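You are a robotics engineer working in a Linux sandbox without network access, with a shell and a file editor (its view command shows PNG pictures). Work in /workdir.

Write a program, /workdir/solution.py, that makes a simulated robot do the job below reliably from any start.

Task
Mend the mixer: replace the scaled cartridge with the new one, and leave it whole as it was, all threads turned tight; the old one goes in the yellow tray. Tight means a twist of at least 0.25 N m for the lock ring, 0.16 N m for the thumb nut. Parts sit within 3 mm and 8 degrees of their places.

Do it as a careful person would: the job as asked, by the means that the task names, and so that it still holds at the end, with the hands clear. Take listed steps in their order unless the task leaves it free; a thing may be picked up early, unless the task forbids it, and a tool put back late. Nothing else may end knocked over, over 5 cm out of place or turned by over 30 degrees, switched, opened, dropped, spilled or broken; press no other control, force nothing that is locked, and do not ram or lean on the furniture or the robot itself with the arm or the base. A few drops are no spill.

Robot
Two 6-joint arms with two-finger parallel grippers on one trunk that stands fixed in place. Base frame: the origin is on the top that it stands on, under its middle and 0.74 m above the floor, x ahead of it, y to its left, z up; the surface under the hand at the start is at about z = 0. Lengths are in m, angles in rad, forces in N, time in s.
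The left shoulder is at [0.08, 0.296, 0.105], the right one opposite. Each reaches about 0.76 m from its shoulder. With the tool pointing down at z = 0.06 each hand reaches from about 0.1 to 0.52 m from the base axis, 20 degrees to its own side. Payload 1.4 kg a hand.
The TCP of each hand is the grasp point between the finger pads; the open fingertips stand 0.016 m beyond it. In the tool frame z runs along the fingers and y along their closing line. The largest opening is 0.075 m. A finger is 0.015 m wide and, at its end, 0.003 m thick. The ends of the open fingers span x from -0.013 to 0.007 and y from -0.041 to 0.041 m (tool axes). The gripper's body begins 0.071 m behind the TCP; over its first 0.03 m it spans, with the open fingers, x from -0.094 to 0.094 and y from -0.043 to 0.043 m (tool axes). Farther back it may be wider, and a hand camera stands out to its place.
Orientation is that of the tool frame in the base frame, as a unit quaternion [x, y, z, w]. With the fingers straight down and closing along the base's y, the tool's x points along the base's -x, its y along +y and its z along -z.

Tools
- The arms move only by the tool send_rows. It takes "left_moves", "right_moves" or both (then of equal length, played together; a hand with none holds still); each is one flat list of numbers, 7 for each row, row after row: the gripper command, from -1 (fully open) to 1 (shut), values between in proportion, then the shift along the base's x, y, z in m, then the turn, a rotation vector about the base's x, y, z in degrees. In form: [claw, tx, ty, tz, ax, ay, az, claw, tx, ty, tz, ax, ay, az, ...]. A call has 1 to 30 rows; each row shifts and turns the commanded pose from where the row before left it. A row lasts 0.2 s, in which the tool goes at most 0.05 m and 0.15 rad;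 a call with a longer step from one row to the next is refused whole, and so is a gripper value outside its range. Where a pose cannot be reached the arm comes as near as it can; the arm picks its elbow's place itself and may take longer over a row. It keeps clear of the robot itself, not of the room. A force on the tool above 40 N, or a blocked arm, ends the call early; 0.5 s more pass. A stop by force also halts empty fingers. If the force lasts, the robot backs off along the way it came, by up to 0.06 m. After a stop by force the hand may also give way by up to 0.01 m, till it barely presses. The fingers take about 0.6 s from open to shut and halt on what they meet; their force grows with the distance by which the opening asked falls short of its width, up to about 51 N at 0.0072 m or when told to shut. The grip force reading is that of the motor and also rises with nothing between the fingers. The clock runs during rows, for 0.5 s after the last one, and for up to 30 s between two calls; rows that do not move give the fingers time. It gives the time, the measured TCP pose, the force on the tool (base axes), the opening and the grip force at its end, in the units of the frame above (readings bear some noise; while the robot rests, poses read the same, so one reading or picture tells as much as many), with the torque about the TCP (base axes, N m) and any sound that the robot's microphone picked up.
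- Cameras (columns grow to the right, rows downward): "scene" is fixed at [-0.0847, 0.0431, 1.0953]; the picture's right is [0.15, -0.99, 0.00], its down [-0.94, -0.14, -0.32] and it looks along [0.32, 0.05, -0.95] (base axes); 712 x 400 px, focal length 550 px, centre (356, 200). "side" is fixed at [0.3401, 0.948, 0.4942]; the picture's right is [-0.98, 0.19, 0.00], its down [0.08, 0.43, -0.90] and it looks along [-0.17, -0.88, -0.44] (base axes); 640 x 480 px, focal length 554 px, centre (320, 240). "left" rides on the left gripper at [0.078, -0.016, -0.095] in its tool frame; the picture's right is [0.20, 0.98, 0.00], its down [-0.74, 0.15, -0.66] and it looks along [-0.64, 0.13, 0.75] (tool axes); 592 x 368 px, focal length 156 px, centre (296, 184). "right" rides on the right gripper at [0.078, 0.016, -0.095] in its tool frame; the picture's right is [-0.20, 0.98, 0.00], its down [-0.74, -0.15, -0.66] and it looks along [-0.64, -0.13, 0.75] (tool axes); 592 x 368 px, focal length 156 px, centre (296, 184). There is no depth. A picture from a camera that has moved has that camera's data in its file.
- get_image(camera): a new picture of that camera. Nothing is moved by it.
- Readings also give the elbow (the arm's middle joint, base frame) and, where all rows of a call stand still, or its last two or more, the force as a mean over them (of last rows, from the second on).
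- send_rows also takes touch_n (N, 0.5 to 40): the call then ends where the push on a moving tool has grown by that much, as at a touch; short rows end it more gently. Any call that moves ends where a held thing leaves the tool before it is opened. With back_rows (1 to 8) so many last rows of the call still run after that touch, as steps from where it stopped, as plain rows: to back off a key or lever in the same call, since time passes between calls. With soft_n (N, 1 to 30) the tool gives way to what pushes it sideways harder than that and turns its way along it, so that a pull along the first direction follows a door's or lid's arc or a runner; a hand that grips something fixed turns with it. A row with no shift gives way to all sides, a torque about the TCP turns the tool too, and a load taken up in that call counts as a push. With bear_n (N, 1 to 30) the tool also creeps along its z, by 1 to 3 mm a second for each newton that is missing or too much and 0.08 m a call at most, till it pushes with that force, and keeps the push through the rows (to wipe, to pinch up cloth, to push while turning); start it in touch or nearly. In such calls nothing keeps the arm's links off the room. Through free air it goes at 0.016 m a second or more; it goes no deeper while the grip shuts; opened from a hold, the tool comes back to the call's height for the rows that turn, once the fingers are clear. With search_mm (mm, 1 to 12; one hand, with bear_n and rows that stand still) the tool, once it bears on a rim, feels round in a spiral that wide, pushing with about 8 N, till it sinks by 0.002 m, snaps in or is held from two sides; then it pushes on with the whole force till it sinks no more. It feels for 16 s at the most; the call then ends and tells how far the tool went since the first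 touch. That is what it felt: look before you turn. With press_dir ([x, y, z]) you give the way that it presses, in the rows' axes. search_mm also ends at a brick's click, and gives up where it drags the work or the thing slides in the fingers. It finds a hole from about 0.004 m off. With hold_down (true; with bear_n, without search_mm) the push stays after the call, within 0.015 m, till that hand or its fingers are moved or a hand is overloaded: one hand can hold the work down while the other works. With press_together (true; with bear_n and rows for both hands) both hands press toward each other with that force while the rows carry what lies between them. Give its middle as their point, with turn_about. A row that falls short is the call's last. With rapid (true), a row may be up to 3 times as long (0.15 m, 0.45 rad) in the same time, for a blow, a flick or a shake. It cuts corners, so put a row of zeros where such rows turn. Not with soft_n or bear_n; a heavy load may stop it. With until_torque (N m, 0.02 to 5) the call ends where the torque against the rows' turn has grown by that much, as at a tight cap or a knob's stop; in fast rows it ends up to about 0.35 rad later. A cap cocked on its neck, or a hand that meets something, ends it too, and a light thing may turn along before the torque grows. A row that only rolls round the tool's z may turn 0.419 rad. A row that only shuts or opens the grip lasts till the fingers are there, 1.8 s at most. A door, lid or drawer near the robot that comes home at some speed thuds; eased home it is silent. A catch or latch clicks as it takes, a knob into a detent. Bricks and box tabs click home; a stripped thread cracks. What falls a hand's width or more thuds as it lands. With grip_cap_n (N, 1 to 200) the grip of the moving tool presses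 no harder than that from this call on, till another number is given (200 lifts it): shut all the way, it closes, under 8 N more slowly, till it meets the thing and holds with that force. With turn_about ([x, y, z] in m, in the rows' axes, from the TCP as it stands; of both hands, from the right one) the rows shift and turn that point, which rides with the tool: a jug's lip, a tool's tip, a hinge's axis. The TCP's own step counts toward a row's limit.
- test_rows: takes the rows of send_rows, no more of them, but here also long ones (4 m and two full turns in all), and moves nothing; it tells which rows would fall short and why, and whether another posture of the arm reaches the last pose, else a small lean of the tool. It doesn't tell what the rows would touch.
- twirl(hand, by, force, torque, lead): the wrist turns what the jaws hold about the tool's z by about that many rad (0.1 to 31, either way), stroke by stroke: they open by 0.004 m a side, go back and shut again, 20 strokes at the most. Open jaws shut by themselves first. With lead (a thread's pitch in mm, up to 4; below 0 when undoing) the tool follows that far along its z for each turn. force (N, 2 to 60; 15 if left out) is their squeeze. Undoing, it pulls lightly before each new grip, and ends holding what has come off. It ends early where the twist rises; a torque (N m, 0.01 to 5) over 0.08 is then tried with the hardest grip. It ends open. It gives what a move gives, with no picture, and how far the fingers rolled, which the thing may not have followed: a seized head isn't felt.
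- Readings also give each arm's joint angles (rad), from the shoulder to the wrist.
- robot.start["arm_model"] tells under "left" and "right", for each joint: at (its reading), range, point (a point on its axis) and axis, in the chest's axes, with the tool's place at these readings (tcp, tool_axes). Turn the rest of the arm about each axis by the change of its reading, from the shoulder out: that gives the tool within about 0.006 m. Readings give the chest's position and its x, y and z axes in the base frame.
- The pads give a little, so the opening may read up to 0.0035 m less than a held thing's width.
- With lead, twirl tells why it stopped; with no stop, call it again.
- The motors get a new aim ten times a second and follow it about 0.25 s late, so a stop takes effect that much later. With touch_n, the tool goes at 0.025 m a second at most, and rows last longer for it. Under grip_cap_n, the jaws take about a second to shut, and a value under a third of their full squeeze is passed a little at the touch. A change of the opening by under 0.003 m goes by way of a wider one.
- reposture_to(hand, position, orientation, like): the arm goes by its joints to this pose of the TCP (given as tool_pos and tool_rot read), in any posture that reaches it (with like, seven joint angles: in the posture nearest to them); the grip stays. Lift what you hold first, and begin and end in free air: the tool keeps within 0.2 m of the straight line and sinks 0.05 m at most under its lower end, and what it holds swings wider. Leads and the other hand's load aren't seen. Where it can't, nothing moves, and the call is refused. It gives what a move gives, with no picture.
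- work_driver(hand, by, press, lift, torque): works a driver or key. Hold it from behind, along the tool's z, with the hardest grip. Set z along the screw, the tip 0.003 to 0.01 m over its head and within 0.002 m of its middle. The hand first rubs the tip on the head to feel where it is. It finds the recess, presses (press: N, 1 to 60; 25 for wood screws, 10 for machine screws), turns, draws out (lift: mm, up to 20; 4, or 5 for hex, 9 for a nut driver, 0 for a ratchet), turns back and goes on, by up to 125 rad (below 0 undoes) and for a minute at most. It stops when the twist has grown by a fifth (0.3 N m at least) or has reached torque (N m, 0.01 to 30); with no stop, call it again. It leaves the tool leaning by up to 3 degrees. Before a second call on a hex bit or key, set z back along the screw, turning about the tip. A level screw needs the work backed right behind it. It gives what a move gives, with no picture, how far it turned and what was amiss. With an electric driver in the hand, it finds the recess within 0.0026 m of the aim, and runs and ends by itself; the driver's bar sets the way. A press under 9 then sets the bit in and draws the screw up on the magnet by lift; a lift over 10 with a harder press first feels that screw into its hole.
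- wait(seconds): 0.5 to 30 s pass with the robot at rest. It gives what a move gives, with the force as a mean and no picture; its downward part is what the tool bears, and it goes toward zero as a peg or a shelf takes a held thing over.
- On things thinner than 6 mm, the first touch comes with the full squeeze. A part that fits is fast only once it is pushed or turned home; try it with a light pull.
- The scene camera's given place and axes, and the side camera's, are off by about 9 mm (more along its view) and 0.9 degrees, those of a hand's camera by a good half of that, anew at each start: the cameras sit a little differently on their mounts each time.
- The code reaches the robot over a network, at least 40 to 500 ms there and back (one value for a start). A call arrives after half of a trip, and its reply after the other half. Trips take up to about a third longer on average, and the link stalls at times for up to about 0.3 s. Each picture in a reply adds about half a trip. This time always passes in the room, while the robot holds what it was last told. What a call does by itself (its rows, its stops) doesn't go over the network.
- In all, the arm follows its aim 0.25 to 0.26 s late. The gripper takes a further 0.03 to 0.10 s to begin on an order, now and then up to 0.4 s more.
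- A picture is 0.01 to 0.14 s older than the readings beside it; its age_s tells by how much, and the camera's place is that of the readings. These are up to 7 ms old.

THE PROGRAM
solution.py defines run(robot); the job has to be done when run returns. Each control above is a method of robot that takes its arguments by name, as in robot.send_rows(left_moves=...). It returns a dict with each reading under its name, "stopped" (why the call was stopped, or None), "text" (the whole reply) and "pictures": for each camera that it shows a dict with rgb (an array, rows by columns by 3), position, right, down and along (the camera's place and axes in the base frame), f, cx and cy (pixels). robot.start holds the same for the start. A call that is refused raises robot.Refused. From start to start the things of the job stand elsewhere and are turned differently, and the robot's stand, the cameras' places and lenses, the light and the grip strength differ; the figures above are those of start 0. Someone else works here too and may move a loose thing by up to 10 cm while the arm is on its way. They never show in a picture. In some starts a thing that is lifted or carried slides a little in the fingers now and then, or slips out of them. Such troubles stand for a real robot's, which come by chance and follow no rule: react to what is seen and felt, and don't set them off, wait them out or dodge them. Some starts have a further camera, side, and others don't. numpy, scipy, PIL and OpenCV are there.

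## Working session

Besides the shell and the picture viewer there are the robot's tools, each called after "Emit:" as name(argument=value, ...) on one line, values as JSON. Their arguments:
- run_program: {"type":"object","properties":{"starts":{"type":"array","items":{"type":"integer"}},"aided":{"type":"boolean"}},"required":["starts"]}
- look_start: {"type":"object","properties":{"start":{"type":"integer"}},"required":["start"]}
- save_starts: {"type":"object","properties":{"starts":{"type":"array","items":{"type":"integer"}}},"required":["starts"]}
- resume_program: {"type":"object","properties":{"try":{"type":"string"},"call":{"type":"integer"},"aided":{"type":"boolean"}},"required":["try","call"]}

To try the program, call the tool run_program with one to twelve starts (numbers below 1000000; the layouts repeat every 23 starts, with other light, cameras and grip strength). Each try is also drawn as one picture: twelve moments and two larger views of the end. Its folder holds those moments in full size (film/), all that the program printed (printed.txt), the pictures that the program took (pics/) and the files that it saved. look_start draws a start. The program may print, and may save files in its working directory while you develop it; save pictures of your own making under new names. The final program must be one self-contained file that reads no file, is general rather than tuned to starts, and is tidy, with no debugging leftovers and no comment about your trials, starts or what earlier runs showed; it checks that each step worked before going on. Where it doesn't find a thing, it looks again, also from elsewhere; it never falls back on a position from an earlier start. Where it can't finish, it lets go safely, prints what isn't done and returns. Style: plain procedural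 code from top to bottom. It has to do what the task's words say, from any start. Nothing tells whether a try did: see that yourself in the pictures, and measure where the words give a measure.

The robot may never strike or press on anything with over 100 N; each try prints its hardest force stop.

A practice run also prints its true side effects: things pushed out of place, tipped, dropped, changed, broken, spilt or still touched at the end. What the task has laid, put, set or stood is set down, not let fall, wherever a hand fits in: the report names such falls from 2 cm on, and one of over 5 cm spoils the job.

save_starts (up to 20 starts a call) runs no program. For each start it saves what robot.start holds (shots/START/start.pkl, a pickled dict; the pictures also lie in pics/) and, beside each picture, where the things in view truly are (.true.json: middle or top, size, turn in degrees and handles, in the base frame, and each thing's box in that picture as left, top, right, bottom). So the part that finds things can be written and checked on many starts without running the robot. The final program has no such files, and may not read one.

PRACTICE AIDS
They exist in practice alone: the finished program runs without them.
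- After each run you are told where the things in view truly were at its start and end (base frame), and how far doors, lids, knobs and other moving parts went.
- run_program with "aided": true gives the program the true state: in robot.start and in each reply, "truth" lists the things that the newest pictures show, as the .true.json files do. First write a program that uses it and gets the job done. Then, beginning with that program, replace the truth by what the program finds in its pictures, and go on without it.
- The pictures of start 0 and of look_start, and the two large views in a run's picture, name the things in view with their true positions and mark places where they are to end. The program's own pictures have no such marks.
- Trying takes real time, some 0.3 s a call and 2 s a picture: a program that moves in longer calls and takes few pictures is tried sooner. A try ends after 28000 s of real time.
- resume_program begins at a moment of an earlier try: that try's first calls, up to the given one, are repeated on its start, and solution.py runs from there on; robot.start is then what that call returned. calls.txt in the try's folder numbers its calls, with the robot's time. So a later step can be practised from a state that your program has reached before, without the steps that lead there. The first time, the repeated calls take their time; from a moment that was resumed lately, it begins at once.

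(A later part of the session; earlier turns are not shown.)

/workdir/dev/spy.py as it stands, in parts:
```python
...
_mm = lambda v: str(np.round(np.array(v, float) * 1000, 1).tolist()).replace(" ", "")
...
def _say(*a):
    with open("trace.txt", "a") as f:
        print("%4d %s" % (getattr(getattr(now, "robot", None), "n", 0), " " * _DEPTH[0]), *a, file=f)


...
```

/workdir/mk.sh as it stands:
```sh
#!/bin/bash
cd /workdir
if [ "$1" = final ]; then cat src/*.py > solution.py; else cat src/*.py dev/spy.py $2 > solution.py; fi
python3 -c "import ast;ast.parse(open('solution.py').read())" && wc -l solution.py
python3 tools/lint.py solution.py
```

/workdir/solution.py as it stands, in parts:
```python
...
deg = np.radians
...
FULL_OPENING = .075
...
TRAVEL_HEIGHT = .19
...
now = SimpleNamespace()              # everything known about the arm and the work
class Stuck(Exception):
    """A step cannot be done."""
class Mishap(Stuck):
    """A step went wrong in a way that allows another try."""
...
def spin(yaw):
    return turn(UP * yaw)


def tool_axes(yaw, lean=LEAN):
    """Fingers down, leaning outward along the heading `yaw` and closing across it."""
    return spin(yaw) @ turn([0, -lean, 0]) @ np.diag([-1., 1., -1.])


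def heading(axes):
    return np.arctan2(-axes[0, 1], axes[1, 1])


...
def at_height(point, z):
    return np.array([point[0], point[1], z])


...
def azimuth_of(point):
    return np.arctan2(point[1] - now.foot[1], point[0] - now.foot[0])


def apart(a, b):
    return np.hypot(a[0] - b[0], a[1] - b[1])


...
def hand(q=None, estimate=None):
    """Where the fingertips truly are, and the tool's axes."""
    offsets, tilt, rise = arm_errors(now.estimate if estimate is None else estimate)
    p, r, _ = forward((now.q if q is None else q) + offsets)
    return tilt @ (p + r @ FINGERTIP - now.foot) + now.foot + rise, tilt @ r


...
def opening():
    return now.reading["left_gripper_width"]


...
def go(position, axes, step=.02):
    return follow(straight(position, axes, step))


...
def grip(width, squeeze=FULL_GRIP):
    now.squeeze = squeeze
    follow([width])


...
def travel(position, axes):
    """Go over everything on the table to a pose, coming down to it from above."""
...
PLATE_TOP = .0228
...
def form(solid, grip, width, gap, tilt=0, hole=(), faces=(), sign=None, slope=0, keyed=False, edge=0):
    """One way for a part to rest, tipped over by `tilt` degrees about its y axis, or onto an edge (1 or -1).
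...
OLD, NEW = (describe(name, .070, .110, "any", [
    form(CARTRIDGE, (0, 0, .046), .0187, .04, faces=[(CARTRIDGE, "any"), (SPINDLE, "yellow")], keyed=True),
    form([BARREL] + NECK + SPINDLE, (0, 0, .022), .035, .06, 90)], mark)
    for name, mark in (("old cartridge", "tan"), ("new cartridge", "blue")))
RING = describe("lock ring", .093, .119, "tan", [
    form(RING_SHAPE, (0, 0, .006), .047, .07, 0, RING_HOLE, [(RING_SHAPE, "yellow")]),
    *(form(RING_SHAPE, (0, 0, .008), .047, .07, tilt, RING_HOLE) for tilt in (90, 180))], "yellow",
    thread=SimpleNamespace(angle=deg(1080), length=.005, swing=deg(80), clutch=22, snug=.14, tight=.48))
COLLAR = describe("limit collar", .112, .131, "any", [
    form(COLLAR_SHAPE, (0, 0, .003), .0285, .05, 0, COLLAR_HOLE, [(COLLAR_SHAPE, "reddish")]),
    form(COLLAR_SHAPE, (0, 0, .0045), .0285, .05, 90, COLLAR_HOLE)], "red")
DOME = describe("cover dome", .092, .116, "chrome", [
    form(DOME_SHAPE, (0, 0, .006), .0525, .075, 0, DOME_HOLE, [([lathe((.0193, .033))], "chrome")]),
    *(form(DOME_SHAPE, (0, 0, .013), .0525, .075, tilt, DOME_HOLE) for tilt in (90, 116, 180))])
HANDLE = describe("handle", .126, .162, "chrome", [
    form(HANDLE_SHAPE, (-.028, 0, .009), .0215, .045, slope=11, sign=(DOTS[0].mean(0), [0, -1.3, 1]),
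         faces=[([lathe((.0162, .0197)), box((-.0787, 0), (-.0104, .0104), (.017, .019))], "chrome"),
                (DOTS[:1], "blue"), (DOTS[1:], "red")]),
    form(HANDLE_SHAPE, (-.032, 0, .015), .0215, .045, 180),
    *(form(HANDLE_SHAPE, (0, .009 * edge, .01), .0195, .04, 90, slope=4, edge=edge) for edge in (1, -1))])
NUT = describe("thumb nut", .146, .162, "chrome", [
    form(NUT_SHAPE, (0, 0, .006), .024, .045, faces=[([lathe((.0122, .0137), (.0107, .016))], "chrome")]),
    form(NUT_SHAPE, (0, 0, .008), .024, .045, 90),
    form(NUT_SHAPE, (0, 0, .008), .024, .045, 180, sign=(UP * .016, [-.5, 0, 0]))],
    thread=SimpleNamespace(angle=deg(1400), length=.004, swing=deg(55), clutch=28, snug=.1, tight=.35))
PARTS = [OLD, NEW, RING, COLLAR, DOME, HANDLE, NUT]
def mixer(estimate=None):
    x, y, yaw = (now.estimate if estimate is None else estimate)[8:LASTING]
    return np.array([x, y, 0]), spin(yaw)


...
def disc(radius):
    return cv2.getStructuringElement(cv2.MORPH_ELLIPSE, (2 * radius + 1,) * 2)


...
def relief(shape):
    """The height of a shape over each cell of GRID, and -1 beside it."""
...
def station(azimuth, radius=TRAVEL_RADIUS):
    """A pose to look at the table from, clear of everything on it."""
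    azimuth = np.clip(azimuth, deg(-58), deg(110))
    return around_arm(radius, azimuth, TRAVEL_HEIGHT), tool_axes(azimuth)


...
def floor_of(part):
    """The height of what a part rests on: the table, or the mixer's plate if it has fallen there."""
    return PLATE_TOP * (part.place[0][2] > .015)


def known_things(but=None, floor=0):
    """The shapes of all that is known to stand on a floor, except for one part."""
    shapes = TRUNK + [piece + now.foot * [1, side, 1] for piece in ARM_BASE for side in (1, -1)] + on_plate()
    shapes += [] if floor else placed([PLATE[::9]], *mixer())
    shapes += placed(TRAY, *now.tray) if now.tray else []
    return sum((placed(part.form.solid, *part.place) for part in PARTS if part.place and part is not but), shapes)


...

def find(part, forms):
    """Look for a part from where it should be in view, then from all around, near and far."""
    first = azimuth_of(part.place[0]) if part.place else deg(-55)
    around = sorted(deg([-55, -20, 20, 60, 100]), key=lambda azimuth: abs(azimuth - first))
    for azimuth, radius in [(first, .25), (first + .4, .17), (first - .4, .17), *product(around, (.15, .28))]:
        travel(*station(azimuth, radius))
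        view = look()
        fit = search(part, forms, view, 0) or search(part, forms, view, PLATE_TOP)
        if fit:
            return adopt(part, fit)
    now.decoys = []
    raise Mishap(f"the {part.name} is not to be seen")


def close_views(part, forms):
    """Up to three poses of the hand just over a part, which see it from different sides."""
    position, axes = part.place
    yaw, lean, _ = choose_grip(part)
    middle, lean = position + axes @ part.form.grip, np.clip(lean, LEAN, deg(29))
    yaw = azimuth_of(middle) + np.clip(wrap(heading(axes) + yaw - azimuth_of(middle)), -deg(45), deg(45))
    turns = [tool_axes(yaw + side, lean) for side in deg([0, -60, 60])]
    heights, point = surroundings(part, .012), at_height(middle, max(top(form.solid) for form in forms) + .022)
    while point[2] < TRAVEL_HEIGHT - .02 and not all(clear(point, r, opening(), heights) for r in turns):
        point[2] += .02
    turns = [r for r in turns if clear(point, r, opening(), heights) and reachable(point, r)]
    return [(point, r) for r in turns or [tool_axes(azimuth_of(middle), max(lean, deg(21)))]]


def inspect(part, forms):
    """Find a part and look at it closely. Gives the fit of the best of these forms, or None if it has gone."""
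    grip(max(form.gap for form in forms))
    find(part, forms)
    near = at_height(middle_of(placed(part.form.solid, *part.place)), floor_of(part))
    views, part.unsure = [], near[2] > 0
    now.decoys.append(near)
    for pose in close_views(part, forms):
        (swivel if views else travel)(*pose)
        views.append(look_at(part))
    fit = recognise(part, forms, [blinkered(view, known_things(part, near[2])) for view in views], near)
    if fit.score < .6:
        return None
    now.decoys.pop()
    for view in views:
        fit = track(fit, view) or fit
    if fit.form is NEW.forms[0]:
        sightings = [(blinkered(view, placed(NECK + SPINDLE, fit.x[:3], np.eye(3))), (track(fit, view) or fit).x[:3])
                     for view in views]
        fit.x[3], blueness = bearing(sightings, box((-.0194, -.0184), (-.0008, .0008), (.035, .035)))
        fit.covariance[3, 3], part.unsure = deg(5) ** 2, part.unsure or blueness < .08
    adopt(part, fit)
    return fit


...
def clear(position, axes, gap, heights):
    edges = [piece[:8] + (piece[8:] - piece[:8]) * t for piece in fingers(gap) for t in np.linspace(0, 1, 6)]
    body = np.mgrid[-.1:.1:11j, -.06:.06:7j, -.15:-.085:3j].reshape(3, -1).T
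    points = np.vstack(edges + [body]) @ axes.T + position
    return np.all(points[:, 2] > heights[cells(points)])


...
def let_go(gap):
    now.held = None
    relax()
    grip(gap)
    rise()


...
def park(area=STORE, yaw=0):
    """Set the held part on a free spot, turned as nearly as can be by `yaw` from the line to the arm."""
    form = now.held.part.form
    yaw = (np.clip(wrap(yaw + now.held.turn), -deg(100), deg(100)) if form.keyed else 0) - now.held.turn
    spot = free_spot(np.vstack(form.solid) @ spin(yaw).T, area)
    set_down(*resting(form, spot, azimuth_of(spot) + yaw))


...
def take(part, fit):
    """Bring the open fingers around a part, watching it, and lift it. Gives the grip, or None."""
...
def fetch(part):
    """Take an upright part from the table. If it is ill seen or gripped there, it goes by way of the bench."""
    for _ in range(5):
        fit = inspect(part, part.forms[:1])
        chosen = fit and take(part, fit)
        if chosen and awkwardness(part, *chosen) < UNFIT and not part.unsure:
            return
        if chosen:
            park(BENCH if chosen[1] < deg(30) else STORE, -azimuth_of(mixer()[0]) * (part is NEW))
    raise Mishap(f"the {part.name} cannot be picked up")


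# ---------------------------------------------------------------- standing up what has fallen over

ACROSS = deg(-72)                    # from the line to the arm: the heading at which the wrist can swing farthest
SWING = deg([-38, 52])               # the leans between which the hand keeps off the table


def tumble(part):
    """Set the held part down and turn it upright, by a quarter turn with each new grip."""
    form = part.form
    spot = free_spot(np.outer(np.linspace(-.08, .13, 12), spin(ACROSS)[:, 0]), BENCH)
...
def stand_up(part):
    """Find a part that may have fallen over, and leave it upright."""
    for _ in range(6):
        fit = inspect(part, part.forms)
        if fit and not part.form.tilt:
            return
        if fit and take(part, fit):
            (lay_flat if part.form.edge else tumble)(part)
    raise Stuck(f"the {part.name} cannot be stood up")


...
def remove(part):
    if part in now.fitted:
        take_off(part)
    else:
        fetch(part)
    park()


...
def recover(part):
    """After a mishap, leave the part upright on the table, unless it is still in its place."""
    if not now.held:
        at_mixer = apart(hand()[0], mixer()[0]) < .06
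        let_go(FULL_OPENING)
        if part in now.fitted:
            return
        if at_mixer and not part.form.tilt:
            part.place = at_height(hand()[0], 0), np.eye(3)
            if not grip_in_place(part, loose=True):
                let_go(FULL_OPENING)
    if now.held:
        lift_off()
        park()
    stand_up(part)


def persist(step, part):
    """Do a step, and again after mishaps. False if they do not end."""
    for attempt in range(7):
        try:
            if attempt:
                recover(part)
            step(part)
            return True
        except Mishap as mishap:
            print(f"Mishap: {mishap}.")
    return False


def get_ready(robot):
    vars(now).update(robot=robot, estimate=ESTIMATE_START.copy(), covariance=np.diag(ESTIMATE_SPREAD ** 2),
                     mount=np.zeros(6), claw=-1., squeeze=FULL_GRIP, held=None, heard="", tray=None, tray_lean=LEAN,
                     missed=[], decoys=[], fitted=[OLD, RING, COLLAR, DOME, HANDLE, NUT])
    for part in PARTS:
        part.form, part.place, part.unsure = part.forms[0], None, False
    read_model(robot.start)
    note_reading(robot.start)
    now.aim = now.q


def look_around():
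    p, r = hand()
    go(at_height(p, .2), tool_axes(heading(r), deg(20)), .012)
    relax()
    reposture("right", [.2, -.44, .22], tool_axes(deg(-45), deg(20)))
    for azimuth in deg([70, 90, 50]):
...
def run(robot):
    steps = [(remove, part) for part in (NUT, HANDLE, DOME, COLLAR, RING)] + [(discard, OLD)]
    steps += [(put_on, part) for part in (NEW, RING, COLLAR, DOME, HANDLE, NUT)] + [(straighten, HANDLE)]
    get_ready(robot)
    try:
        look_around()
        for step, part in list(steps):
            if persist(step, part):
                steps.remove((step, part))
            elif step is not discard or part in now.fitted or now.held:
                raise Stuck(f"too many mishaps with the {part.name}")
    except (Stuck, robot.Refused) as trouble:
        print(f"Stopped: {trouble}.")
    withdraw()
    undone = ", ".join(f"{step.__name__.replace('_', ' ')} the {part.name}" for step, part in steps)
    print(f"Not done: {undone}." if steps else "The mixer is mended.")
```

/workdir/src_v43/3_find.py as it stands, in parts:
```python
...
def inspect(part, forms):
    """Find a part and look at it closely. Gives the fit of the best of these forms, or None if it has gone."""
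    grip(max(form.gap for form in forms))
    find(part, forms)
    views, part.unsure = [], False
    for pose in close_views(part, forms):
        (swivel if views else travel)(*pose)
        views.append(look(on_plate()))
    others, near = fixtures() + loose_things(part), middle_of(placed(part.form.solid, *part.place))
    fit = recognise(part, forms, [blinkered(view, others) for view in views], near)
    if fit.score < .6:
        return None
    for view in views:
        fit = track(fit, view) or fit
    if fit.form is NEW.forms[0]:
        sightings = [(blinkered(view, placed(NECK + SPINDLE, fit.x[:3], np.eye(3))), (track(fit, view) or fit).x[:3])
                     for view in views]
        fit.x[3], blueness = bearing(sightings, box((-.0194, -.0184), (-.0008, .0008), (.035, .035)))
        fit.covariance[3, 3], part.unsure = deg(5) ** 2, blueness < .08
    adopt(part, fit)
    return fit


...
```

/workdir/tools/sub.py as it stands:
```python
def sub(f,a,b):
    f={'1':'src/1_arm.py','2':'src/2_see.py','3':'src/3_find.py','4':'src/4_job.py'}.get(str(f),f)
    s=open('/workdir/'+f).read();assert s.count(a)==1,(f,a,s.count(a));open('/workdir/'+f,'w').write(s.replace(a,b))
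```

```bash
cd /workdir && cat > /tmp/e2.py <<'EOF'
exec(open('/workdir/tools/sub.py').read())
sub(3, '''def find(part, forms):
    """Look for a part from where it should be in view, then from all around, near and far."""
    first = azimuth_of(part.place[0]) if part.place else deg(-55)
    around = sorted(deg([-55, -20, 20, 60, 100]), key=lambda azimuth: abs(azimuth - first))
    for azimuth, radius in [(first, .25), (first + .4, .17), (first - .4, .17), *product(around, (.15, .28))]:
        travel(*station(azimuth, radius))
''', '''def plate_views(*sides):
    """Poses that show the plate on the left (1) or right (-1) of the mixer's body, clear of the body."""
    base, axes = mixer()
    return [(base + axes @ [x, side * y, TRAVEL_HEIGHT], axes @ tool_axes(-side * deg(yaw)))
            for side in sides for x, y, yaw in ((-.03, .05, 0), (0, .08, 10), (.03, 0, 45))]


def find(part, forms):
    """Look for a part from where it should be in view, then around the mixer, then from all around."""
    first = azimuth_of(part.place[0]) if part.place else deg(-55)
    around = sorted(deg([-55, -20, 20, 60, 100]), key=lambda azimuth: abs(azimuth - first))
    poses = [station(first, .25), station(first + .4, .17), station(first - .4, .17)] + plate_views(1, -1)
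    for pose in poses + [station(azimuth, radius) for azimuth, radius in product(around, (.15, .28))]:
        travel(*pose)
''')
sub(3, '''    """Up to three poses of the hand just over a part, which see it from different sides."""
    position, axes = part.place
''', '''    """Up to three poses of the hand over a part, which see it from different sides."""
    position, axes = part.place
    if floor_of(part):
        return plate_views(1 if position[1] > mixer()[0][1] else -1)
''')
sub(3, '''    views, part.unsure = [], near[2] > 0
''', '''    views, part.unsure = [], False
''')
sub(3, '''deg(5) ** 2, part.unsure or blueness < .08''', '''deg(5) ** 2, blueness < .08''')
sub(4, '''    """Find a part that may have fallen over, and leave it upright."""
    for _ in range(6):
        fit = inspect(part, part.forms)
        if fit and not part.form.tilt:
            return
        if fit and take(part, fit):
            (lay_flat if part.form.edge else tumble)(part)
    raise Stuck(f"the {part.name} cannot be stood up")
''', '''    """Find a part that may have fallen over or onto the plate, and leave it upright on the table."""
    for _ in range(6):
        fit = inspect(part, part.forms)
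        if fit and not part.form.tilt and not floor_of(part):
            return
        if fit and take(part, fit):
            (lay_flat if part.form.edge else tumble if part.form.tilt else park)(part)
    raise Mishap(f"the {part.name} cannot be stood up")
''')
sub(4, '''        at_mixer = apart(hand()[0], mixer()[0]) < .06
        let_go(FULL_OPENING)
        if part in now.fitted:
            return
        if at_mixer and not part.form.tilt:
''', '''        at_mixer = apart(hand()[0], mixer()[0]) < .06
        let_go(FULL_OPENING)
        if part in now.fitted:
            return
        if at_mixer and not part.form.tilt and not floor_of(part):
''')
sub(4, '''    for attempt in range(7):
        try:
            if attempt:
                recover(part)
            step(part)
            return True
        except Mishap as mishap:
            print(f"Mishap: {mishap}.")
    return False
''', '''    for _ in range(5):
        try:
            if part.astray:
                recover(part)
            part.astray = False
            step(part)
            return True
        except Mishap as mishap:
            print(f"Mishap: {mishap}.")
            part.astray = True
    return False


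def plan():
    """The steps that strip the mixer, gather up stray parts while there is most room around it, and rebuild it."""
    loose = now.fitted[::-1] + [part for part in PARTS if part.astray]
    return ([(discard if part is OLD else remove, part) for part in loose]
            + [(put_on, part) for part in PARTS if part is not OLD] + [(straighten, HANDLE)])
''')
sub(4, '''        part.form, part.place, part.unsure = part.forms[0], None, False''', '''        part.form, part.place, part.unsure, part.astray = part.forms[0], None, False, False''')
sub(4, '''    steps = [(remove, part) for part in (NUT, HANDLE, DOME, COLLAR, RING)] + [(discard, OLD)]
    steps += [(put_on, part) for part in (NEW, RING, COLLAR, DOME, HANDLE, NUT)] + [(straighten, HANDLE)]
    get_ready(robot)
    try:
        look_around()
        for step, part in list(steps):
            if persist(step, part):
                steps.remove((step, part))
            elif step is not discard or part in now.fitted or now.held:
                raise Stuck(f"too many mishaps with the {part.name}")
''', '''    get_ready(robot)
    steps, put_off = plan(), []
    try:
        look_around()
        while steps:
            step, part = steps[0]
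            if persist(step, part):
                steps.pop(0)
                continue
            if part in now.fitted + put_off:
                raise Stuck(f"too many mishaps with the {part.name}")
            if now.held:
                park()
            put_off.append(part)
            steps = steps[1:] + steps[:1] if part is OLD else plan()
''')
EOF
python3 /tmp/e2.py && ./mk.sh final && python3 - <<'EOF'
exec(open('/workdir/solution.py').read())
for p in PARTS: p.form,p.place,p.unsure,p.astray=p.forms[0],None,False,False
import itertools
for a,b in itertools.product(PARTS,PARTS):
    assert (a==b)==(a is b)
print('ok')
EOF
```

```text
1634 solution.py
undefined: [] unused: []
ok
```

```bash
cd /workdir && cat > dev/x10.py <<'EOF'

# ---- experiment: whole job, with drops over the plate in either phase; some starts are blind until the mixer is bare
import random as _random
_X = dict(done=set(), blind=None, count=0)
def _drop(part, phase):
    if (part.name, phase) in _X["done"]: return
    _X["done"].add((part.name, phase))
    rng = _X["rng"]
    if rng.random() > (.6 if part is NUT else .15 if part in (HANDLE, OLD, NEW) else .3) or _X["count"] >= 4: return
    _X["count"] += 1
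    R = 0.017 if part is HANDLE else np.linalg.norm(part.form.solid[0][:, :2], axis=1).max()
    while True:
        x, y = rng.uniform(-.035, .04), rng.choice([1, 1, -1]) * rng.uniform(.03, .062)
        if np.hypot(x, y) > .032 + R and abs(y) > .016 + R: break
    spot = mixer()[0] + mixer()[1] @ [x, y, 0]
    r = hand()[1] if phase else spin(azimuth_of(spot) - heading(hand()[1])) @ hand()[1]
    r = spin(azimuth_of(spot) - heading(hand()[1])) @ hand()[1]
    travel(at_height(spot, TRAVEL_HEIGHT), r)
    heights, z = cv2.dilate(relief(known_things(part, PLATE_TOP)), disc(2)) + .004, TRAVEL_HEIGHT
    while z - part.form.grip[2] > .05 and clear(at_height(spot, z - .01), r, opening() + .012, heights): z -= .01
    go(at_height(spot, z), r)
    _say("FORCED DROP", part.name, _mm((hand()[0] - mixer()[0]) @ mixer()[1]))
    now.held = None
    grip(opening() + .009)
    part.place = at_height(hand()[0], 0), spin(heading(r))
    if _X["may_blind"] and now.fitted and part is not OLD: _X["blind"], _X["may_blind"] = part, False
    raise Mishap(f"{now.robot.n} the {part.name} was dropped" + " (blind)" * (_X["blind"] is part))
_take_off0 = take_off
def take_off(part, *a):
    _take_off0(part, *a); _drop(part, 0)
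_lower0 = lower_into_place
def lower_into_place(part):
    _drop(part, 1); _lower0(part)
_find0 = find
def find(part, forms):
    if part is _X["blind"] and now.fitted: raise Mishap("blind")
    return _find0(part, forms)
_run0 = run
def run(robot):
    _X["rng"] = _random.Random(int(1e6 * sum(robot.start["left_tool_pos"])) + 5)
    _X["may_blind"] = _X["rng"].random() < .3
    _run0(robot)
EOF
./mk.sh dev dev/x10.py
```

```text
1834 solution.py
undefined: [] unused: []
call unused locals {'cam'}
```

Emit:
run_program(starts=[2092,2093,2094,2095,2096,2097,2098,2099,2100,2101,2102,2103], aided=true)

```text
start 2092: the program ran to its end; ended at 942 s after 527 calls; force stops 0; side effects: mt limit is still touched; picture: runs/046_start2092/film.png
truly, at the start (base frame, m): new cartridge middle [0.234, -0.081, 0.043], turned -74.0 degrees; mixer handle middle [0.208, 0.1, 0.136], turned -90.0 degrees; cover dome middle [0.24, 0.1, 0.109], turned -90.0 degrees; thumb nut middle [0.24, 0.1, 0.154], turned -90.0 degrees; yellow tray top [0.361, -0.145, 0.004], turned -54.0 degrees; leaflet middle [0.408, 0.455, 0.133], turned -84.0 degrees; scrap tray middle [0.361, -0.145, 0.013], turned -54.0 degrees
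truly, at the end (base frame, m): new cartridge middle [0.239, 0.1, 0.113], turned -89.0 degrees; limit collar middle [0.093, 0.555, 0.193], turned 20.0 degrees; mixer handle middle [0.164, 0.641, 0.007], turned -19.0 degrees; lock ring middle [0.24, 0.1, 0.101], turned -75.0 degrees; cover dome middle [0.0, 0.625, 0.017], turned 57.0 degrees; thumb nut middle [0.106, 0.658, 0.008], turned 66.0 degrees; scaled cartridge middle [0.379, -0.162, 0.047], turned -100.0 degrees; yellow tray top [0.361, -0.145, 0.004], turned -54.0 degrees; leaflet middle [0.408, 0.455, 0.133], turned -84.0 degrees; scrap tray middle [0.361, -0.145, 0.013], turned -54.0 degrees
Mishap: 477 the limit collar was dropped.
tion.py", line 1551, in recover
    stand_up(part)
    ~~~~~~~~^^^^^^
  File "solution.py", line 1723, in _g
    try: r = f(*a, **k)
             ~^^^^^^^^^
  File "solution.py", line 1270, in stand_up
    (lay_flat if part.form.edge else tumble if part.form.tilt else park)(part)
    ~~~~~~~~~~~~~~~~~~~~~~~~~~~~~~~~~~~~~~~~~~~~~~~~~~~~~~~~~~~~~~~~~~~~^^^^^^
  File "solution.py", line 1723, in _g
    try: r = f(*a, **k)
             ~^^^^^^^^^
  File "solution.py", line 1171, in park
    spot = free_spot(np.vstack(form.solid) @ spin(yaw).T, area)
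  File "solution.py", line 1723, in _g
    try: r = f(*a, **k)
             ~^^^^^^^^^
  File "solution.py", line 1054, in free_spot
    spots, scores = [around_arm(radius, angle, 0) for radius, angle in area], []
                                                                       ^^^^
TypeError: 'types.SimpleNamespace' object is not iterable

start 2093: the program ran to its end; ended at 598 s after 349 calls; force stops 1, the hardest at 66 N; side effects: none; picture: runs/046_start2093/film.png
truly, at the start (base frame, m): new cartridge middle [0.136, 0.072, 0.043], turned 43.0 degrees; mixer handle middle [0.208, 0.2, 0.136], turned -90.0 degrees; cover dome middle [0.24, 0.2, 0.109], turned -90.0 degrees; thumb nut middle [0.24, 0.2, 0.154], turned -90.0 degrees; yellow tray top [0.35, 0.03, 0.004], turned -160.0 degrees; leaflet middle [0.476, 0.382, 0.133], turned -74.0 degrees; scrap tray middle [0.35, 0.03, 0.013], turned -160.0 degrees
truly, at the end (base frame, m): new cartridge middle [0.136, 0.072, 0.043], turned 43.0 degrees; limit collar middle [0.102, 0.661, 0.005], turned 23.0 degrees; mixer handle middle [0.168, 0.676, 0.007], turned -17.0 degrees; lock ring middle [0.203, 0.254, 0.03], turned -120.0 degrees; cover dome middle [0.03, 0.632, 0.017], turned 36.0 degrees; thumb nut middle [0.267, 0.162, 0.03], turned -65.0 degrees; scaled cartridge middle [0.239, 0.2, 0.113], turned -89.0 degrees; yellow tray top [0.35, 0.03, 0.004], turned -160.0 degrees; leaflet middle [0.512, 0.402, 0.133], turned -67.0 degrees
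Mishap: 128 the thumb nut was dropped (blind).
Mishap: blind.
Mishap: blind.
Mishap: blind.
Mishap: blind.
Mishap: 304 the lock ring was dropped.
Stopped: the hand is caught.
Not done: remove the lock ring, discard the old cartridge, remove the thumb nut, put on the new cartridge, put on the lock ring, put on the limit collar, put on the cover dome, put on the handle, put on the thumb nut, straighten the handle.

start 2094: the program ran to its end; ended at 1183 s after 651 calls; force stops 0; side effects: mt cartridge is still touched; picture: runs/046_start2094/film.png
truly, at the start (base frame, m): new cartridge middle [0.16, 0.007, 0.043], turned -179.0 degrees; mixer handle middle [0.308, 0.15, 0.136], turned -90.0 degrees; cover dome middle [0.34, 0.15, 0.109], turned -90.0 degrees; thumb nut middle [0.34, 0.15, 0.154], turned -90.0 degrees; yellow tray top [0.227, -0.153, 0.004], turned -1.0 degrees; scrap tray middle [0.227, -0.153, 0.013], turned -1.0 degrees; leaflet middle [0.63, 0.463, 0.133], turned -89.0 degrees
truly, at the end (base frame, m): new cartridge middle [0.086, 0.556, 0.187], turned -70.0 degrees; limit collar middle [0.025, 0.678, 0.005], turned 33.0 degrees; mixer handle middle [0.157, 0.63, 0.007], turned -19.0 degrees; lock ring middle [0.128, 0.741, 0.008], turned -34.0 degrees; cover dome middle [-0.004, 0.627, 0.017], turned 56.0 degrees; thumb nut middle [0.09, 0.658, 0.008], turned 50.0 degrees; scaled cartridge middle [0.227, -0.145, 0.047], turned 172.0 degrees; yellow tray top [0.227, -0.153, 0.004], turned -1.0 degrees; scrap tray middle [0.227, -0.153, 0.013], turned -1.0 degrees
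Mishap: 174 the cover dome was dropped.
Mishap: the cover dome is out of reach.
Mishap: the cover dome is out of reach.
Mishap: the cover dome is out of reach.
Mishap: the cover dome is out of reach.
Mishap: the limit collar slipped out of the fingers.
Mishap: 367 the old cartridge was dropped.
Mishap: 613 the new cartridge was dropped.
tion.py", line 1551, in recover
    stand_up(part)
    ~~~~~~~~^^^^^^
  File "solution.py", line 1723, in _g
    try: r = f(*a, **k)
             ~^^^^^^^^^
  File "solution.py", line 1270, in stand_up
    (lay_flat if part.form.edge else tumble if part.form.tilt else park)(part)
    ~~~~~~~~~~~~~~~~~~~~~~~~~~~~~~~~~~~~~~~~~~~~~~~~~~~~~~~~~~~~~~~~~~~~^^^^^^
  File "solution.py", line 1723, in _g
    try: r = f(*a, **k)
             ~^^^^^^^^^
  File "solution.py", line 1171, in park
    spot = free_spot(np.vstack(form.solid) @ spin(yaw).T, area)
  File "solution.py", line 1723, in _g
    try: r = f(*a, **k)
             ~^^^^^^^^^
  File "solution.py", line 1054, in free_spot
    spots, scores = [around_arm(radius, angle, 0) for radius, angle in area], []
                                                                       ^^^^
TypeError: 'types.SimpleNamespace' object is not iterable

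start 2095: the program ran to its end; ended at 291 s after 171 calls; force stops 0; side effects: mt finial is still touched; picture: runs/046_start2095/film.png
truly, at the start (base frame, m): new cartridge middle [0.253, 0.122, 0.043], turned -122.0 degrees; mixer handle middle [0.309, 0.256, 0.136], turned -103.0 degrees; cover dome middle [0.34, 0.25, 0.109], turned -90.0 degrees; thumb nut middle [0.34, 0.25, 0.154], turned -93.0 degrees; yellow tray top [0.334, -0.095, 0.004], turned -52.0 degrees; scrap tray middle [0.334, -0.095, 0.013], turned -52.0 degrees; leaflet middle [0.604, 0.61, 0.133], turned -103.0 degrees
truly, at the end (base frame, m): new cartridge middle [0.253, 0.122, 0.043], turned -122.0 degrees; mixer handle middle [0.308, 0.252, 0.134], turned -94.0 degrees; cover dome middle [0.34, 0.25, 0.109], turned -90.0 degrees; thumb nut middle [0.101, 0.552, 0.19], turned -66.0 degrees; yellow tray top [0.334, -0.095, 0.004], turned -52.0 degrees; scrap tray middle [0.334, -0.095, 0.013], turned -52.0 degrees
Mishap: 130 the thumb nut was dropped.
tion.py", line 1551, in recover
    stand_up(part)
    ~~~~~~~~^^^^^^
  File "solution.py", line 1723, in _g
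    try: r = f(*a, **k)
             ~^^^^^^^^^
  File "solution.py", line 1270, in stand_up
    (lay_flat if part.form.edge else tumble if part.form.tilt else park)(part)
    ~~~~~~~~~~~~~~~~~~~~~~~~~~~~~~~~~~~~~~~~~~~~~~~~~~~~~~~~~~~~~~~~~~~~^^^^^^
  File "solution.py", line 1723, in _g
    try: r = f(*a, **k)
             ~^^^^^^^^^
  File "solution.py", line 1171, in park
    spot = free_spot(np.vstack(form.solid) @ spin(yaw).T, area)
  File "solution.py", line 1723, in _g
    try: r = f(*a, **k)
             ~^^^^^^^^^
  File "solution.py", line 1054, in free_spot
    spots, scores = [around_arm(radius, angle, 0) for radius, angle in area], []
                                                                       ^^^^
TypeError: 'types.SimpleNamespace' object is not iterable

start 2096: the program ran to its end; ended at 325 s after 170 calls; force stops 0; side effects: mt finial is still touched; picture: runs/046_start2096/film.png
truly, at the start (base frame, m): new cartridge middle [0.159, 0.041, 0.043], turned 97.0 degrees; mixer handle middle [0.258, 0.15, 0.136], turned -90.0 degrees; cover dome middle [0.29, 0.15, 0.109], turned -90.0 degrees; thumb nut middle [0.29, 0.15, 0.154], turned -90.0 degrees; yellow tray top [0.172, -0.124, 0.004], turned -125.0 degrees; leaflet middle [0.463, 0.473, 0.133], turned -89.0 degrees; scrap tray middle [0.172, -0.124, 0.013], turned -125.0 degrees
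truly, at the end (base frame, m): new cartridge middle [0.159, 0.041, 0.043], turned 97.0 degrees; mixer handle middle [0.258, 0.15, 0.134], turned -90.0 degrees; cover dome middle [0.29, 0.15, 0.109], turned -90.0 degrees; thumb nut middle [0.098, 0.559, 0.188], turned 138.0 degrees; yellow tray top [0.172, -0.124, 0.004], turned -125.0 degrees; leaflet middle [0.463, 0.473, 0.133], turned -89.0 degrees; scrap tray middle [0.172, -0.124, 0.013], turned -125.0 degrees
Mishap: 128 the thumb nut was dropped.
tion.py", line 1551, in recover
    stand_up(part)
    ~~~~~~~~^^^^^^
  File "solution.py", line 1723, in _g
    try: r = f(*a, **k)
             ~^^^^^^^^^
  File "solution.py", line 1270, in stand_up
    (lay_flat if part.form.edge else tumble if part.form.tilt else park)(part)
    ~~~~~~~~~~~~~~~~~~~~~~~~~~~~~~~~~~~~~~~~~~~~~~~~~~~~~~~~~~~~~~~~~~~~^^^^^^
  File "solution.py", line 1723, in _g
    try: r = f(*a, **k)
             ~^^^^^^^^^
  File "solution.py", line 1171, in park
    spot = free_spot(np.vstack(form.solid) @ spin(yaw).T, area)
  File "solution.py", line 1723, in _g
    try: r = f(*a, **k)
             ~^^^^^^^^^
  File "solution.py", line 1054, in free_spot
    spots, scores = [around_arm(radius, angle, 0) for radius, angle in area], []
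                                                                       ^^^^
TypeError: 'types.SimpleNamespace' object is not iterable

start 2097: the program ran to its end; ended at 1201 s after 667 calls; force stops 0; side effects: mt dome is still touched; picture: runs/046_start2097/film.png
truly, at the start (base frame, m): new cartridge middle [0.268, 0.161, 0.043], turned 77.0 degrees; mixer handle middle [0.309, 0.256, 0.136], turned -103.0 degrees; cover dome middle [0.34, 0.25, 0.109], turned -90.0 degrees; thumb nut middle [0.34, 0.25, 0.154], turned -93.0 degrees; yellow tray top [0.274, 0.046, 0.004], turned -85.0 degrees; scrap tray middle [0.274, 0.046, 0.013], turned -85.0 degrees; leaflet middle [0.643, 0.561, 0.133], turned -96.0 degrees
truly, at the end (base frame, m): new cartridge middle [0.339, 0.25, 0.113], turned -89.0 degrees; limit collar middle [0.34, 0.25, 0.116], turned -83.0 degrees; mixer handle middle [0.153, 0.587, 0.007], turned -17.0 degrees; lock ring middle [0.34, 0.25, 0.101], turned -67.0 degrees; cover dome middle [0.094, 0.558, 0.201], turned 14.0 degrees; thumb nut middle [0.11, 0.66, 0.008], turned 38.0 degrees; scaled cartridge middle [0.272, 0.043, 0.047], turned -132.0 degrees; yellow tray top [0.274, 0.046, 0.004], turned -85.0 degrees
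Mishap: 612 the cover dome was dropped.
tion.py", line 1551, in recover
    stand_up(part)
    ~~~~~~~~^^^^^^
  File "solution.py", line 1723, in _g
    try: r = f(*a, **k)
             ~^^^^^^^^^
  File "solution.py", line 1270, in stand_up
    (lay_flat if part.form.edge else tumble if part.form.tilt else park)(part)
    ~~~~~~~~~~~~~~~~~~~~~~~~~~~~~~~~~~~~~~~~~~~~~~~~~~~~~~~~~~~~~~~~~~~~^^^^^^
  File "solution.py", line 1723, in _g
    try: r = f(*a, **k)
             ~^^^^^^^^^
  File "solution.py", line 1171, in park
    spot = free_spot(np.vstack(form.solid) @ spin(yaw).T, area)
  File "solution.py", line 1723, in _g
    try: r = f(*a, **k)
             ~^^^^^^^^^
  File "solution.py", line 1054, in free_spot
    spots, scores = [around_arm(radius, angle, 0) for radius, angle in area], []
                                                                       ^^^^
TypeError: 'types.SimpleNamespace' object is not iterable

start 2098: the program ran to its end; ended at 639 s after 268 calls; force stops 0; side effects: mt nut is still touched; picture: runs/046_start2098/film.png
truly, at the start (base frame, m): new cartridge middle [0.153, 0.063, 0.043], turned 59.0 degrees; mixer handle middle [0.258, 0.15, 0.136], turned -90.0 degrees; cover dome middle [0.29, 0.15, 0.109], turned -90.0 degrees; thumb nut middle [0.29, 0.15, 0.154], turned -90.0 degrees; yellow tray top [0.283, -0.192, 0.004], turned -70.0 degrees; leaflet middle [0.577, 0.334, 0.133], turned -78.0 degrees; scrap tray middle [0.283, -0.192, 0.013], turned -70.0 degrees
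truly, at the end (base frame, m): new cartridge middle [0.153, 0.063, 0.043], turned 59.0 degrees; limit collar middle [0.012, 0.729, 0.005], turned 46.0 degrees; mixer handle middle [0.196, 0.63, 0.007], turned -19.0 degrees; lock ring middle [0.123, 0.558, 0.188], turned 31.0 degrees; cover dome middle [0.029, 0.622, 0.017], turned 46.0 degrees; thumb nut middle [0.125, 0.645, 0.008], turned 61.0 degrees; scaled cartridge middle [0.288, 0.15, 0.113], turned -90.0 degrees; yellow tray top [0.283, -0.192, 0.004], turned -70.0 degrees; scrap tray middle [0.283, -0.192, 0.013], turned -70.0 degrees
Mishap: 238 the lock ring was dropped.
tion.py", line 1551, in recover
    stand_up(part)
    ~~~~~~~~^^^^^^
  File "solution.py", line 1723, in _g
    try: r = f(*a, **k)
             ~^^^^^^^^^
  File "solution.py", line 1270, in stand_up
    (lay_flat if part.form.edge else tumble if part.form.tilt else park)(part)
    ~~~~~~~~~~~~~~~~~~~~~~~~~~~~~~~~~~~~~~~~~~~~~~~~~~~~~~~~~~~~~~~~~~~~^^^^^^
  File "solution.py", line 1723, in _g
    try: r = f(*a, **k)
             ~^^^^^^^^^
  File "solution.py", line 1171, in park
    spot = free_spot(np.vstack(form.solid) @ spin(yaw).T, area)
  File "solution.py", line 1723, in _g
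    try: r = f(*a, **k)
             ~^^^^^^^^^
  File "solution.py", line 1054, in free_spot
    spots, scores = [around_arm(radius, angle, 0) for radius, angle in area], []
                                                                       ^^^^
TypeError: 'types.SimpleNamespace' object is not iterable

start 2099: the program ran to its end; ended at 572 s after 305 calls; force stops 1, the hardest at 41 N; side effects: mt nut is still touched; picture: runs/046_start2099/film.png
truly, at the start (base frame, m): new cartridge middle [0.163, 0.121, 0.043], turned -105.0 degrees; mixer handle middle [0.258, 0.15, 0.136], turned -90.0 degrees; cover dome middle [0.29, 0.15, 0.109], turned -90.0 degrees; thumb nut middle [0.29, 0.15, 0.154], turned -90.0 degrees; yellow tray top [0.143, -0.083, 0.004], turned -14.0 degrees; leaflet middle [0.502, 0.412, 0.133], turned -72.0 degrees; scrap tray middle [0.143, -0.083, 0.013], turned -14.0 degrees
truly, at the end (base frame, m): new cartridge middle [0.163, 0.121, 0.043], turned -105.0 degrees; limit collar middle [-0.029, 0.727, 0.005], turned 41.0 degrees; mixer handle middle [0.142, 0.648, 0.007], turned -16.0 degrees; lock ring middle [0.079, 0.561, 0.19], turned -62.0 degrees; cover dome middle [0.022, 0.633, 0.017], turned 36.0 degrees; thumb nut middle [0.086, 0.682, 0.008], turned 54.0 degrees; scaled cartridge middle [0.288, 0.15, 0.113], turned -90.0 degrees; yellow tray top [0.143, -0.083, 0.004], turned -14.0 degrees; scrap tray middle [0.143, -0.083, 0.013], turned -14.0 degrees
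Mishap: 255 the lock ring was dropped.
tion.py", line 1551, in recover
    stand_up(part)
    ~~~~~~~~^^^^^^
  File "solution.py", line 1723, in _g
    try: r = f(*a, **k)
             ~^^^^^^^^^
  File "solution.py", line 1270, in stand_up
    (lay_flat if part.form.edge else tumble if part.form.tilt else park)(part)
    ~~~~~~~~~~~~~~~~~~~~~~~~~~~~~~~~~~~~~~~~~~~~~~~~~~~~~~~~~~~~~~~~~~~~^^^^^^
  File "solution.py", line 1723, in _g
    try: r = f(*a, **k)
             ~^^^^^^^^^
  File "solution.py", line 1171, in park
    spot = free_spot(np.vstack(form.solid) @ spin(yaw).T, area)
  File "solution.py", line 1723, in _g
    try: r = f(*a, **k)
             ~^^^^^^^^^
  File "solution.py", line 1054, in free_spot
    spots, scores = [around_arm(radius, angle, 0) for radius, angle in area], []
                                                                       ^^^^
TypeError: 'types.SimpleNamespace' object is not iterable

start 2100: the program ran to its end; ended at 750 s after 419 calls; force stops 1, the hardest at 40 N; side effects: mt finial is still touched; picture: runs/046_start2100/film.png
truly, at the start (base frame, m): new cartridge middle [0.191, 0.152, 0.043], turned -133.0 degrees; mixer handle middle [0.258, 0.2, 0.136], turned -90.0 degrees; cover dome middle [0.29, 0.2, 0.109], turned -90.0 degrees; thumb nut middle [0.29, 0.2, 0.154], turned -90.0 degrees; yellow tray top [0.194, -0.118, 0.004], turned -104.0 degrees; leaflet middle [0.57, 0.496, 0.133], turned -104.0 degrees; scrap tray middle [0.194, -0.118, 0.013], turned -104.0 degrees
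truly, at the end (base frame, m): new cartridge middle [0.191, 0.152, 0.043], turned -133.0 degrees; limit collar middle [0.089, 0.658, 0.005], turned 23.0 degrees; mixer handle middle [0.153, 0.625, 0.007], turned -17.0 degrees; lock ring middle [0.229, 0.717, 0.008], turned -46.0 degrees; cover dome middle [0.015, 0.626, 0.017], turned 33.0 degrees; thumb nut middle [0.099, 0.554, 0.188], turned 119.0 degrees; scaled cartridge middle [0.197, -0.12, 0.047], turned -139.0 degrees; yellow tray top [0.194, -0.118, 0.004], turned -104.0 degrees; scrap tray middle [0.194, -0.118, 0.013], turned -104.0 degrees
Mishap: 128 the thumb nut was dropped.
Mishap: the thumb nut is out of reach.
Mishap: the thumb nut is out of reach.
Mishap: the thumb nut is out of reach.
Mishap: the thumb nut is out of reach.
tion.py", line 1551, in recover
    stand_up(part)
    ~~~~~~~~^^^^^^
  File "solution.py", line 1723, in _g
    try: r = f(*a, **k)
             ~^^^^^^^^^
  File "solution.py", line 1270, in stand_up
    (lay_flat if part.form.edge else tumble if part.form.tilt else park)(part)
    ~~~~~~~~~~~~~~~~~~~~~~~~~~~~~~~~~~~~~~~~~~~~~~~~~~~~~~~~~~~~~~~~~~~~^^^^^^
  File "solution.py", line 1723, in _g
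    try: r = f(*a, **k)
             ~^^^^^^^^^
  File "solution.py", line 1171, in park
    spot = free_spot(np.vstack(form.solid) @ spin(yaw).T, area)
  File "solution.py", line 1723, in _g
    try: r = f(*a, **k)
             ~^^^^^^^^^
  File "solution.py", line 1054, in free_spot
    spots, scores = [around_arm(radius, angle, 0) for radius, angle in area], []
                                                                       ^^^^
TypeError: 'types.SimpleNamespace' object is not iterable

start 2101: the program ran to its end; ended at 365 s after 167 calls; force stops 0; side effects: mt finial is still touched; picture: runs/046_start2101/film.png
truly, at the start (base frame, m): new cartridge middle [0.303, -0.066, 0.043], turned 37.0 degrees; mixer handle middle [0.308, 0.2, 0.136], turned -90.0 degrees; cover dome middle [0.34, 0.2, 0.109], turned -90.0 degrees; thumb nut middle [0.34, 0.2, 0.154], turned -90.0 degrees; yellow tray top [0.226, 0.095, 0.004], turned 6.0 degrees; leaflet middle [0.559, 0.448, 0.133], turned -92.0 degrees; scrap tray middle [0.226, 0.095, 0.013], turned 6.0 degrees
truly, at the end (base frame, m): new cartridge middle [0.303, -0.066, 0.043], turned 37.0 degrees; mixer handle middle [0.308, 0.199, 0.134], turned -89.0 degrees; cover dome middle [0.34, 0.2, 0.109], turned -90.0 degrees; thumb nut middle [0.103, 0.561, 0.191], turned 111.0 degrees; yellow tray top [0.226, 0.095, 0.004], turned 6.0 degrees
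Mishap: 129 the thumb nut was dropped.
tion.py", line 1551, in recover
    stand_up(part)
    ~~~~~~~~^^^^^^
  File "solution.py", line 1723, in _g
    try: r = f(*a, **k)
             ~^^^^^^^^^
  File "solution.py", line 1270, in stand_up
    (lay_flat if part.form.edge else tumble if part.form.tilt else park)(part)
    ~~~~~~~~~~~~~~~~~~~~~~~~~~~~~~~~~~~~~~~~~~~~~~~~~~~~~~~~~~~~~~~~~~~~^^^^^^
  File "solution.py", line 1723, in _g
    try: r = f(*a, **k)
             ~^^^^^^^^^
  File "solution.py", line 1171, in park
    spot = free_spot(np.vstack(form.solid) @ spin(yaw).T, area)
  File "solution.py", line 1723, in _g
    try: r = f(*a, **k)
             ~^^^^^^^^^
  File "solution.py", line 1054, in free_spot
    spots, scores = [around_arm(radius, angle, 0) for radius, angle in area], []
                                                                       ^^^^
TypeError: 'types.SimpleNamespace' object is not iterable

start 2102: the program ran to its end; ended at 599 s after 366 calls; force stops 0; side effects: mt finial is still touched; picture: runs/046_start2102/film.png
truly, at the start (base frame, m): new cartridge middle [0.15, 0.11, 0.043], turned 139.0 degrees; mixer handle middle [0.308, 0.15, 0.136], turned -90.0 degrees; cover dome middle [0.34, 0.15, 0.109], turned -90.0 degrees; thumb nut middle [0.34, 0.15, 0.154], turned -90.0 degrees; yellow tray top [0.263, -0.071, 0.004], turned -100.0 degrees; leaflet middle [0.506, 0.518, 0.133], turned -88.0 degrees; scrap tray middle [0.263, -0.071, 0.013], turned -100.0 degrees
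truly, at the end (base frame, m): new cartridge middle [0.15, 0.11, 0.043], turned 139.0 degrees; limit collar middle [0.09, 0.665, 0.005], turned 24.0 degrees; mixer handle middle [0.159, 0.637, 0.007], turned -18.0 degrees; lock ring middle [0.127, 0.751, 0.008], turned -27.0 degrees; cover dome middle [0.008, 0.632, 0.017], turned 38.0 degrees; thumb nut middle [0.091, 0.564, 0.191], turned 78.0 degrees; scaled cartridge middle [0.264, -0.069, 0.047], turned -122.0 degrees; yellow tray top [0.263, -0.071, 0.004], turned -100.0 degrees; leaflet middle [0.506, 0.518, 0.133], turned -88.0 degrees; scrap tray middle [0.263, -0.071, 0.013], turned -100.0 degrees
Mishap: 128 the thumb nut was dropped (blind).
Mishap: blind.
Mishap: blind.
Mishap: blind.
Mishap: blind.
tion.py", line 1551, in recover
    stand_up(part)
    ~~~~~~~~^^^^^^
  File "solution.py", line 1723, in _g
    try: r = f(*a, **k)
             ~^^^^^^^^^
  File "solution.py", line 1270, in stand_up
    (lay_flat if part.form.edge else tumble if part.form.tilt else park)(part)
    ~~~~~~~~~~~~~~~~~~~~~~~~~~~~~~~~~~~~~~~~~~~~~~~~~~~~~~~~~~~~~~~~~~~~^^^^^^
  File "solution.py", line 1723, in _g
    try: r = f(*a, **k)
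             ~^^^^^^^^^
  File "solution.py", line 1171, in park
    spot = free_spot(np.vstack(form.solid) @ spin(yaw).T, area)
  File "solution.py", line 1723, in _g
    try: r = f(*a, **k)
             ~^^^^^^^^^
  File "solution.py", line 1054, in free_spot
    spots, scores = [around_arm(radius, angle, 0) for radius, angle in area], []
                                                                       ^^^^
TypeError: 'types.SimpleNamespace' object is not iterable

start 2103: the program ran to its end; ended at 932 s after 424 calls; force stops 0; side effects: none; picture: runs/046_start2103/film.png
truly, at the start (base frame, m): new cartridge middle [0.154, 0.024, 0.043], turned -135.0 degrees; mixer handle middle [0.258, 0.2, 0.136], turned -90.0 degrees; cover dome middle [0.29, 0.2, 0.109], turned -90.0 degrees; thumb nut middle [0.29, 0.2, 0.154], turned -90.0 degrees; yellow tray top [0.307, -0.107, 0.004], turned -69.0 degrees; leaflet middle [0.604, 0.383, 0.133], turned -88.0 degrees; scrap tray middle [0.307, -0.107, 0.013], turned -69.0 degrees
truly, at the end (base frame, m): new cartridge middle [0.154, 0.024, 0.043], turned -135.0 degrees; limit collar middle [0.034, 0.669, 0.005], turned 28.0 degrees; mixer handle middle [0.259, 0.241, 0.032], turned 105.0 degrees; lock ring middle [0.135, 0.744, 0.008], turned -33.0 degrees; cover dome middle [0.198, 0.644, 0.017], turned 2.0 degrees; thumb nut middle [0.111, 0.656, 0.008], turned 43.0 degrees; scaled cartridge middle [0.315, -0.101, 0.047], turned -123.0 degrees; yellow tray top [0.307, -0.107, 0.004], turned -69.0 degrees; scrap tray middle [0.307, -0.107, 0.013], turned -69.0 degrees
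Mishap: 152 the handle was dropped.
Mishap: the handle is out of reach.
Mishap: the handle is out of reach.
Mishap: the handle is out of reach.
Mishap: the handle is out of reach.
Mishap: the handle is out of reach.
Mishap: the handle is out of reach.
Mishap: the handle is out of reach.
Mishap: the handle is out of reach.
Mishap: the handle is out of reach.
Stopped: too many mishaps with the handle.
Not done: remove the handle, put on the new cartridge, put on the lock ring, put on the limit collar, put on the cover dome, put on the handle, put on the thumb nut, straighten the handle.
```

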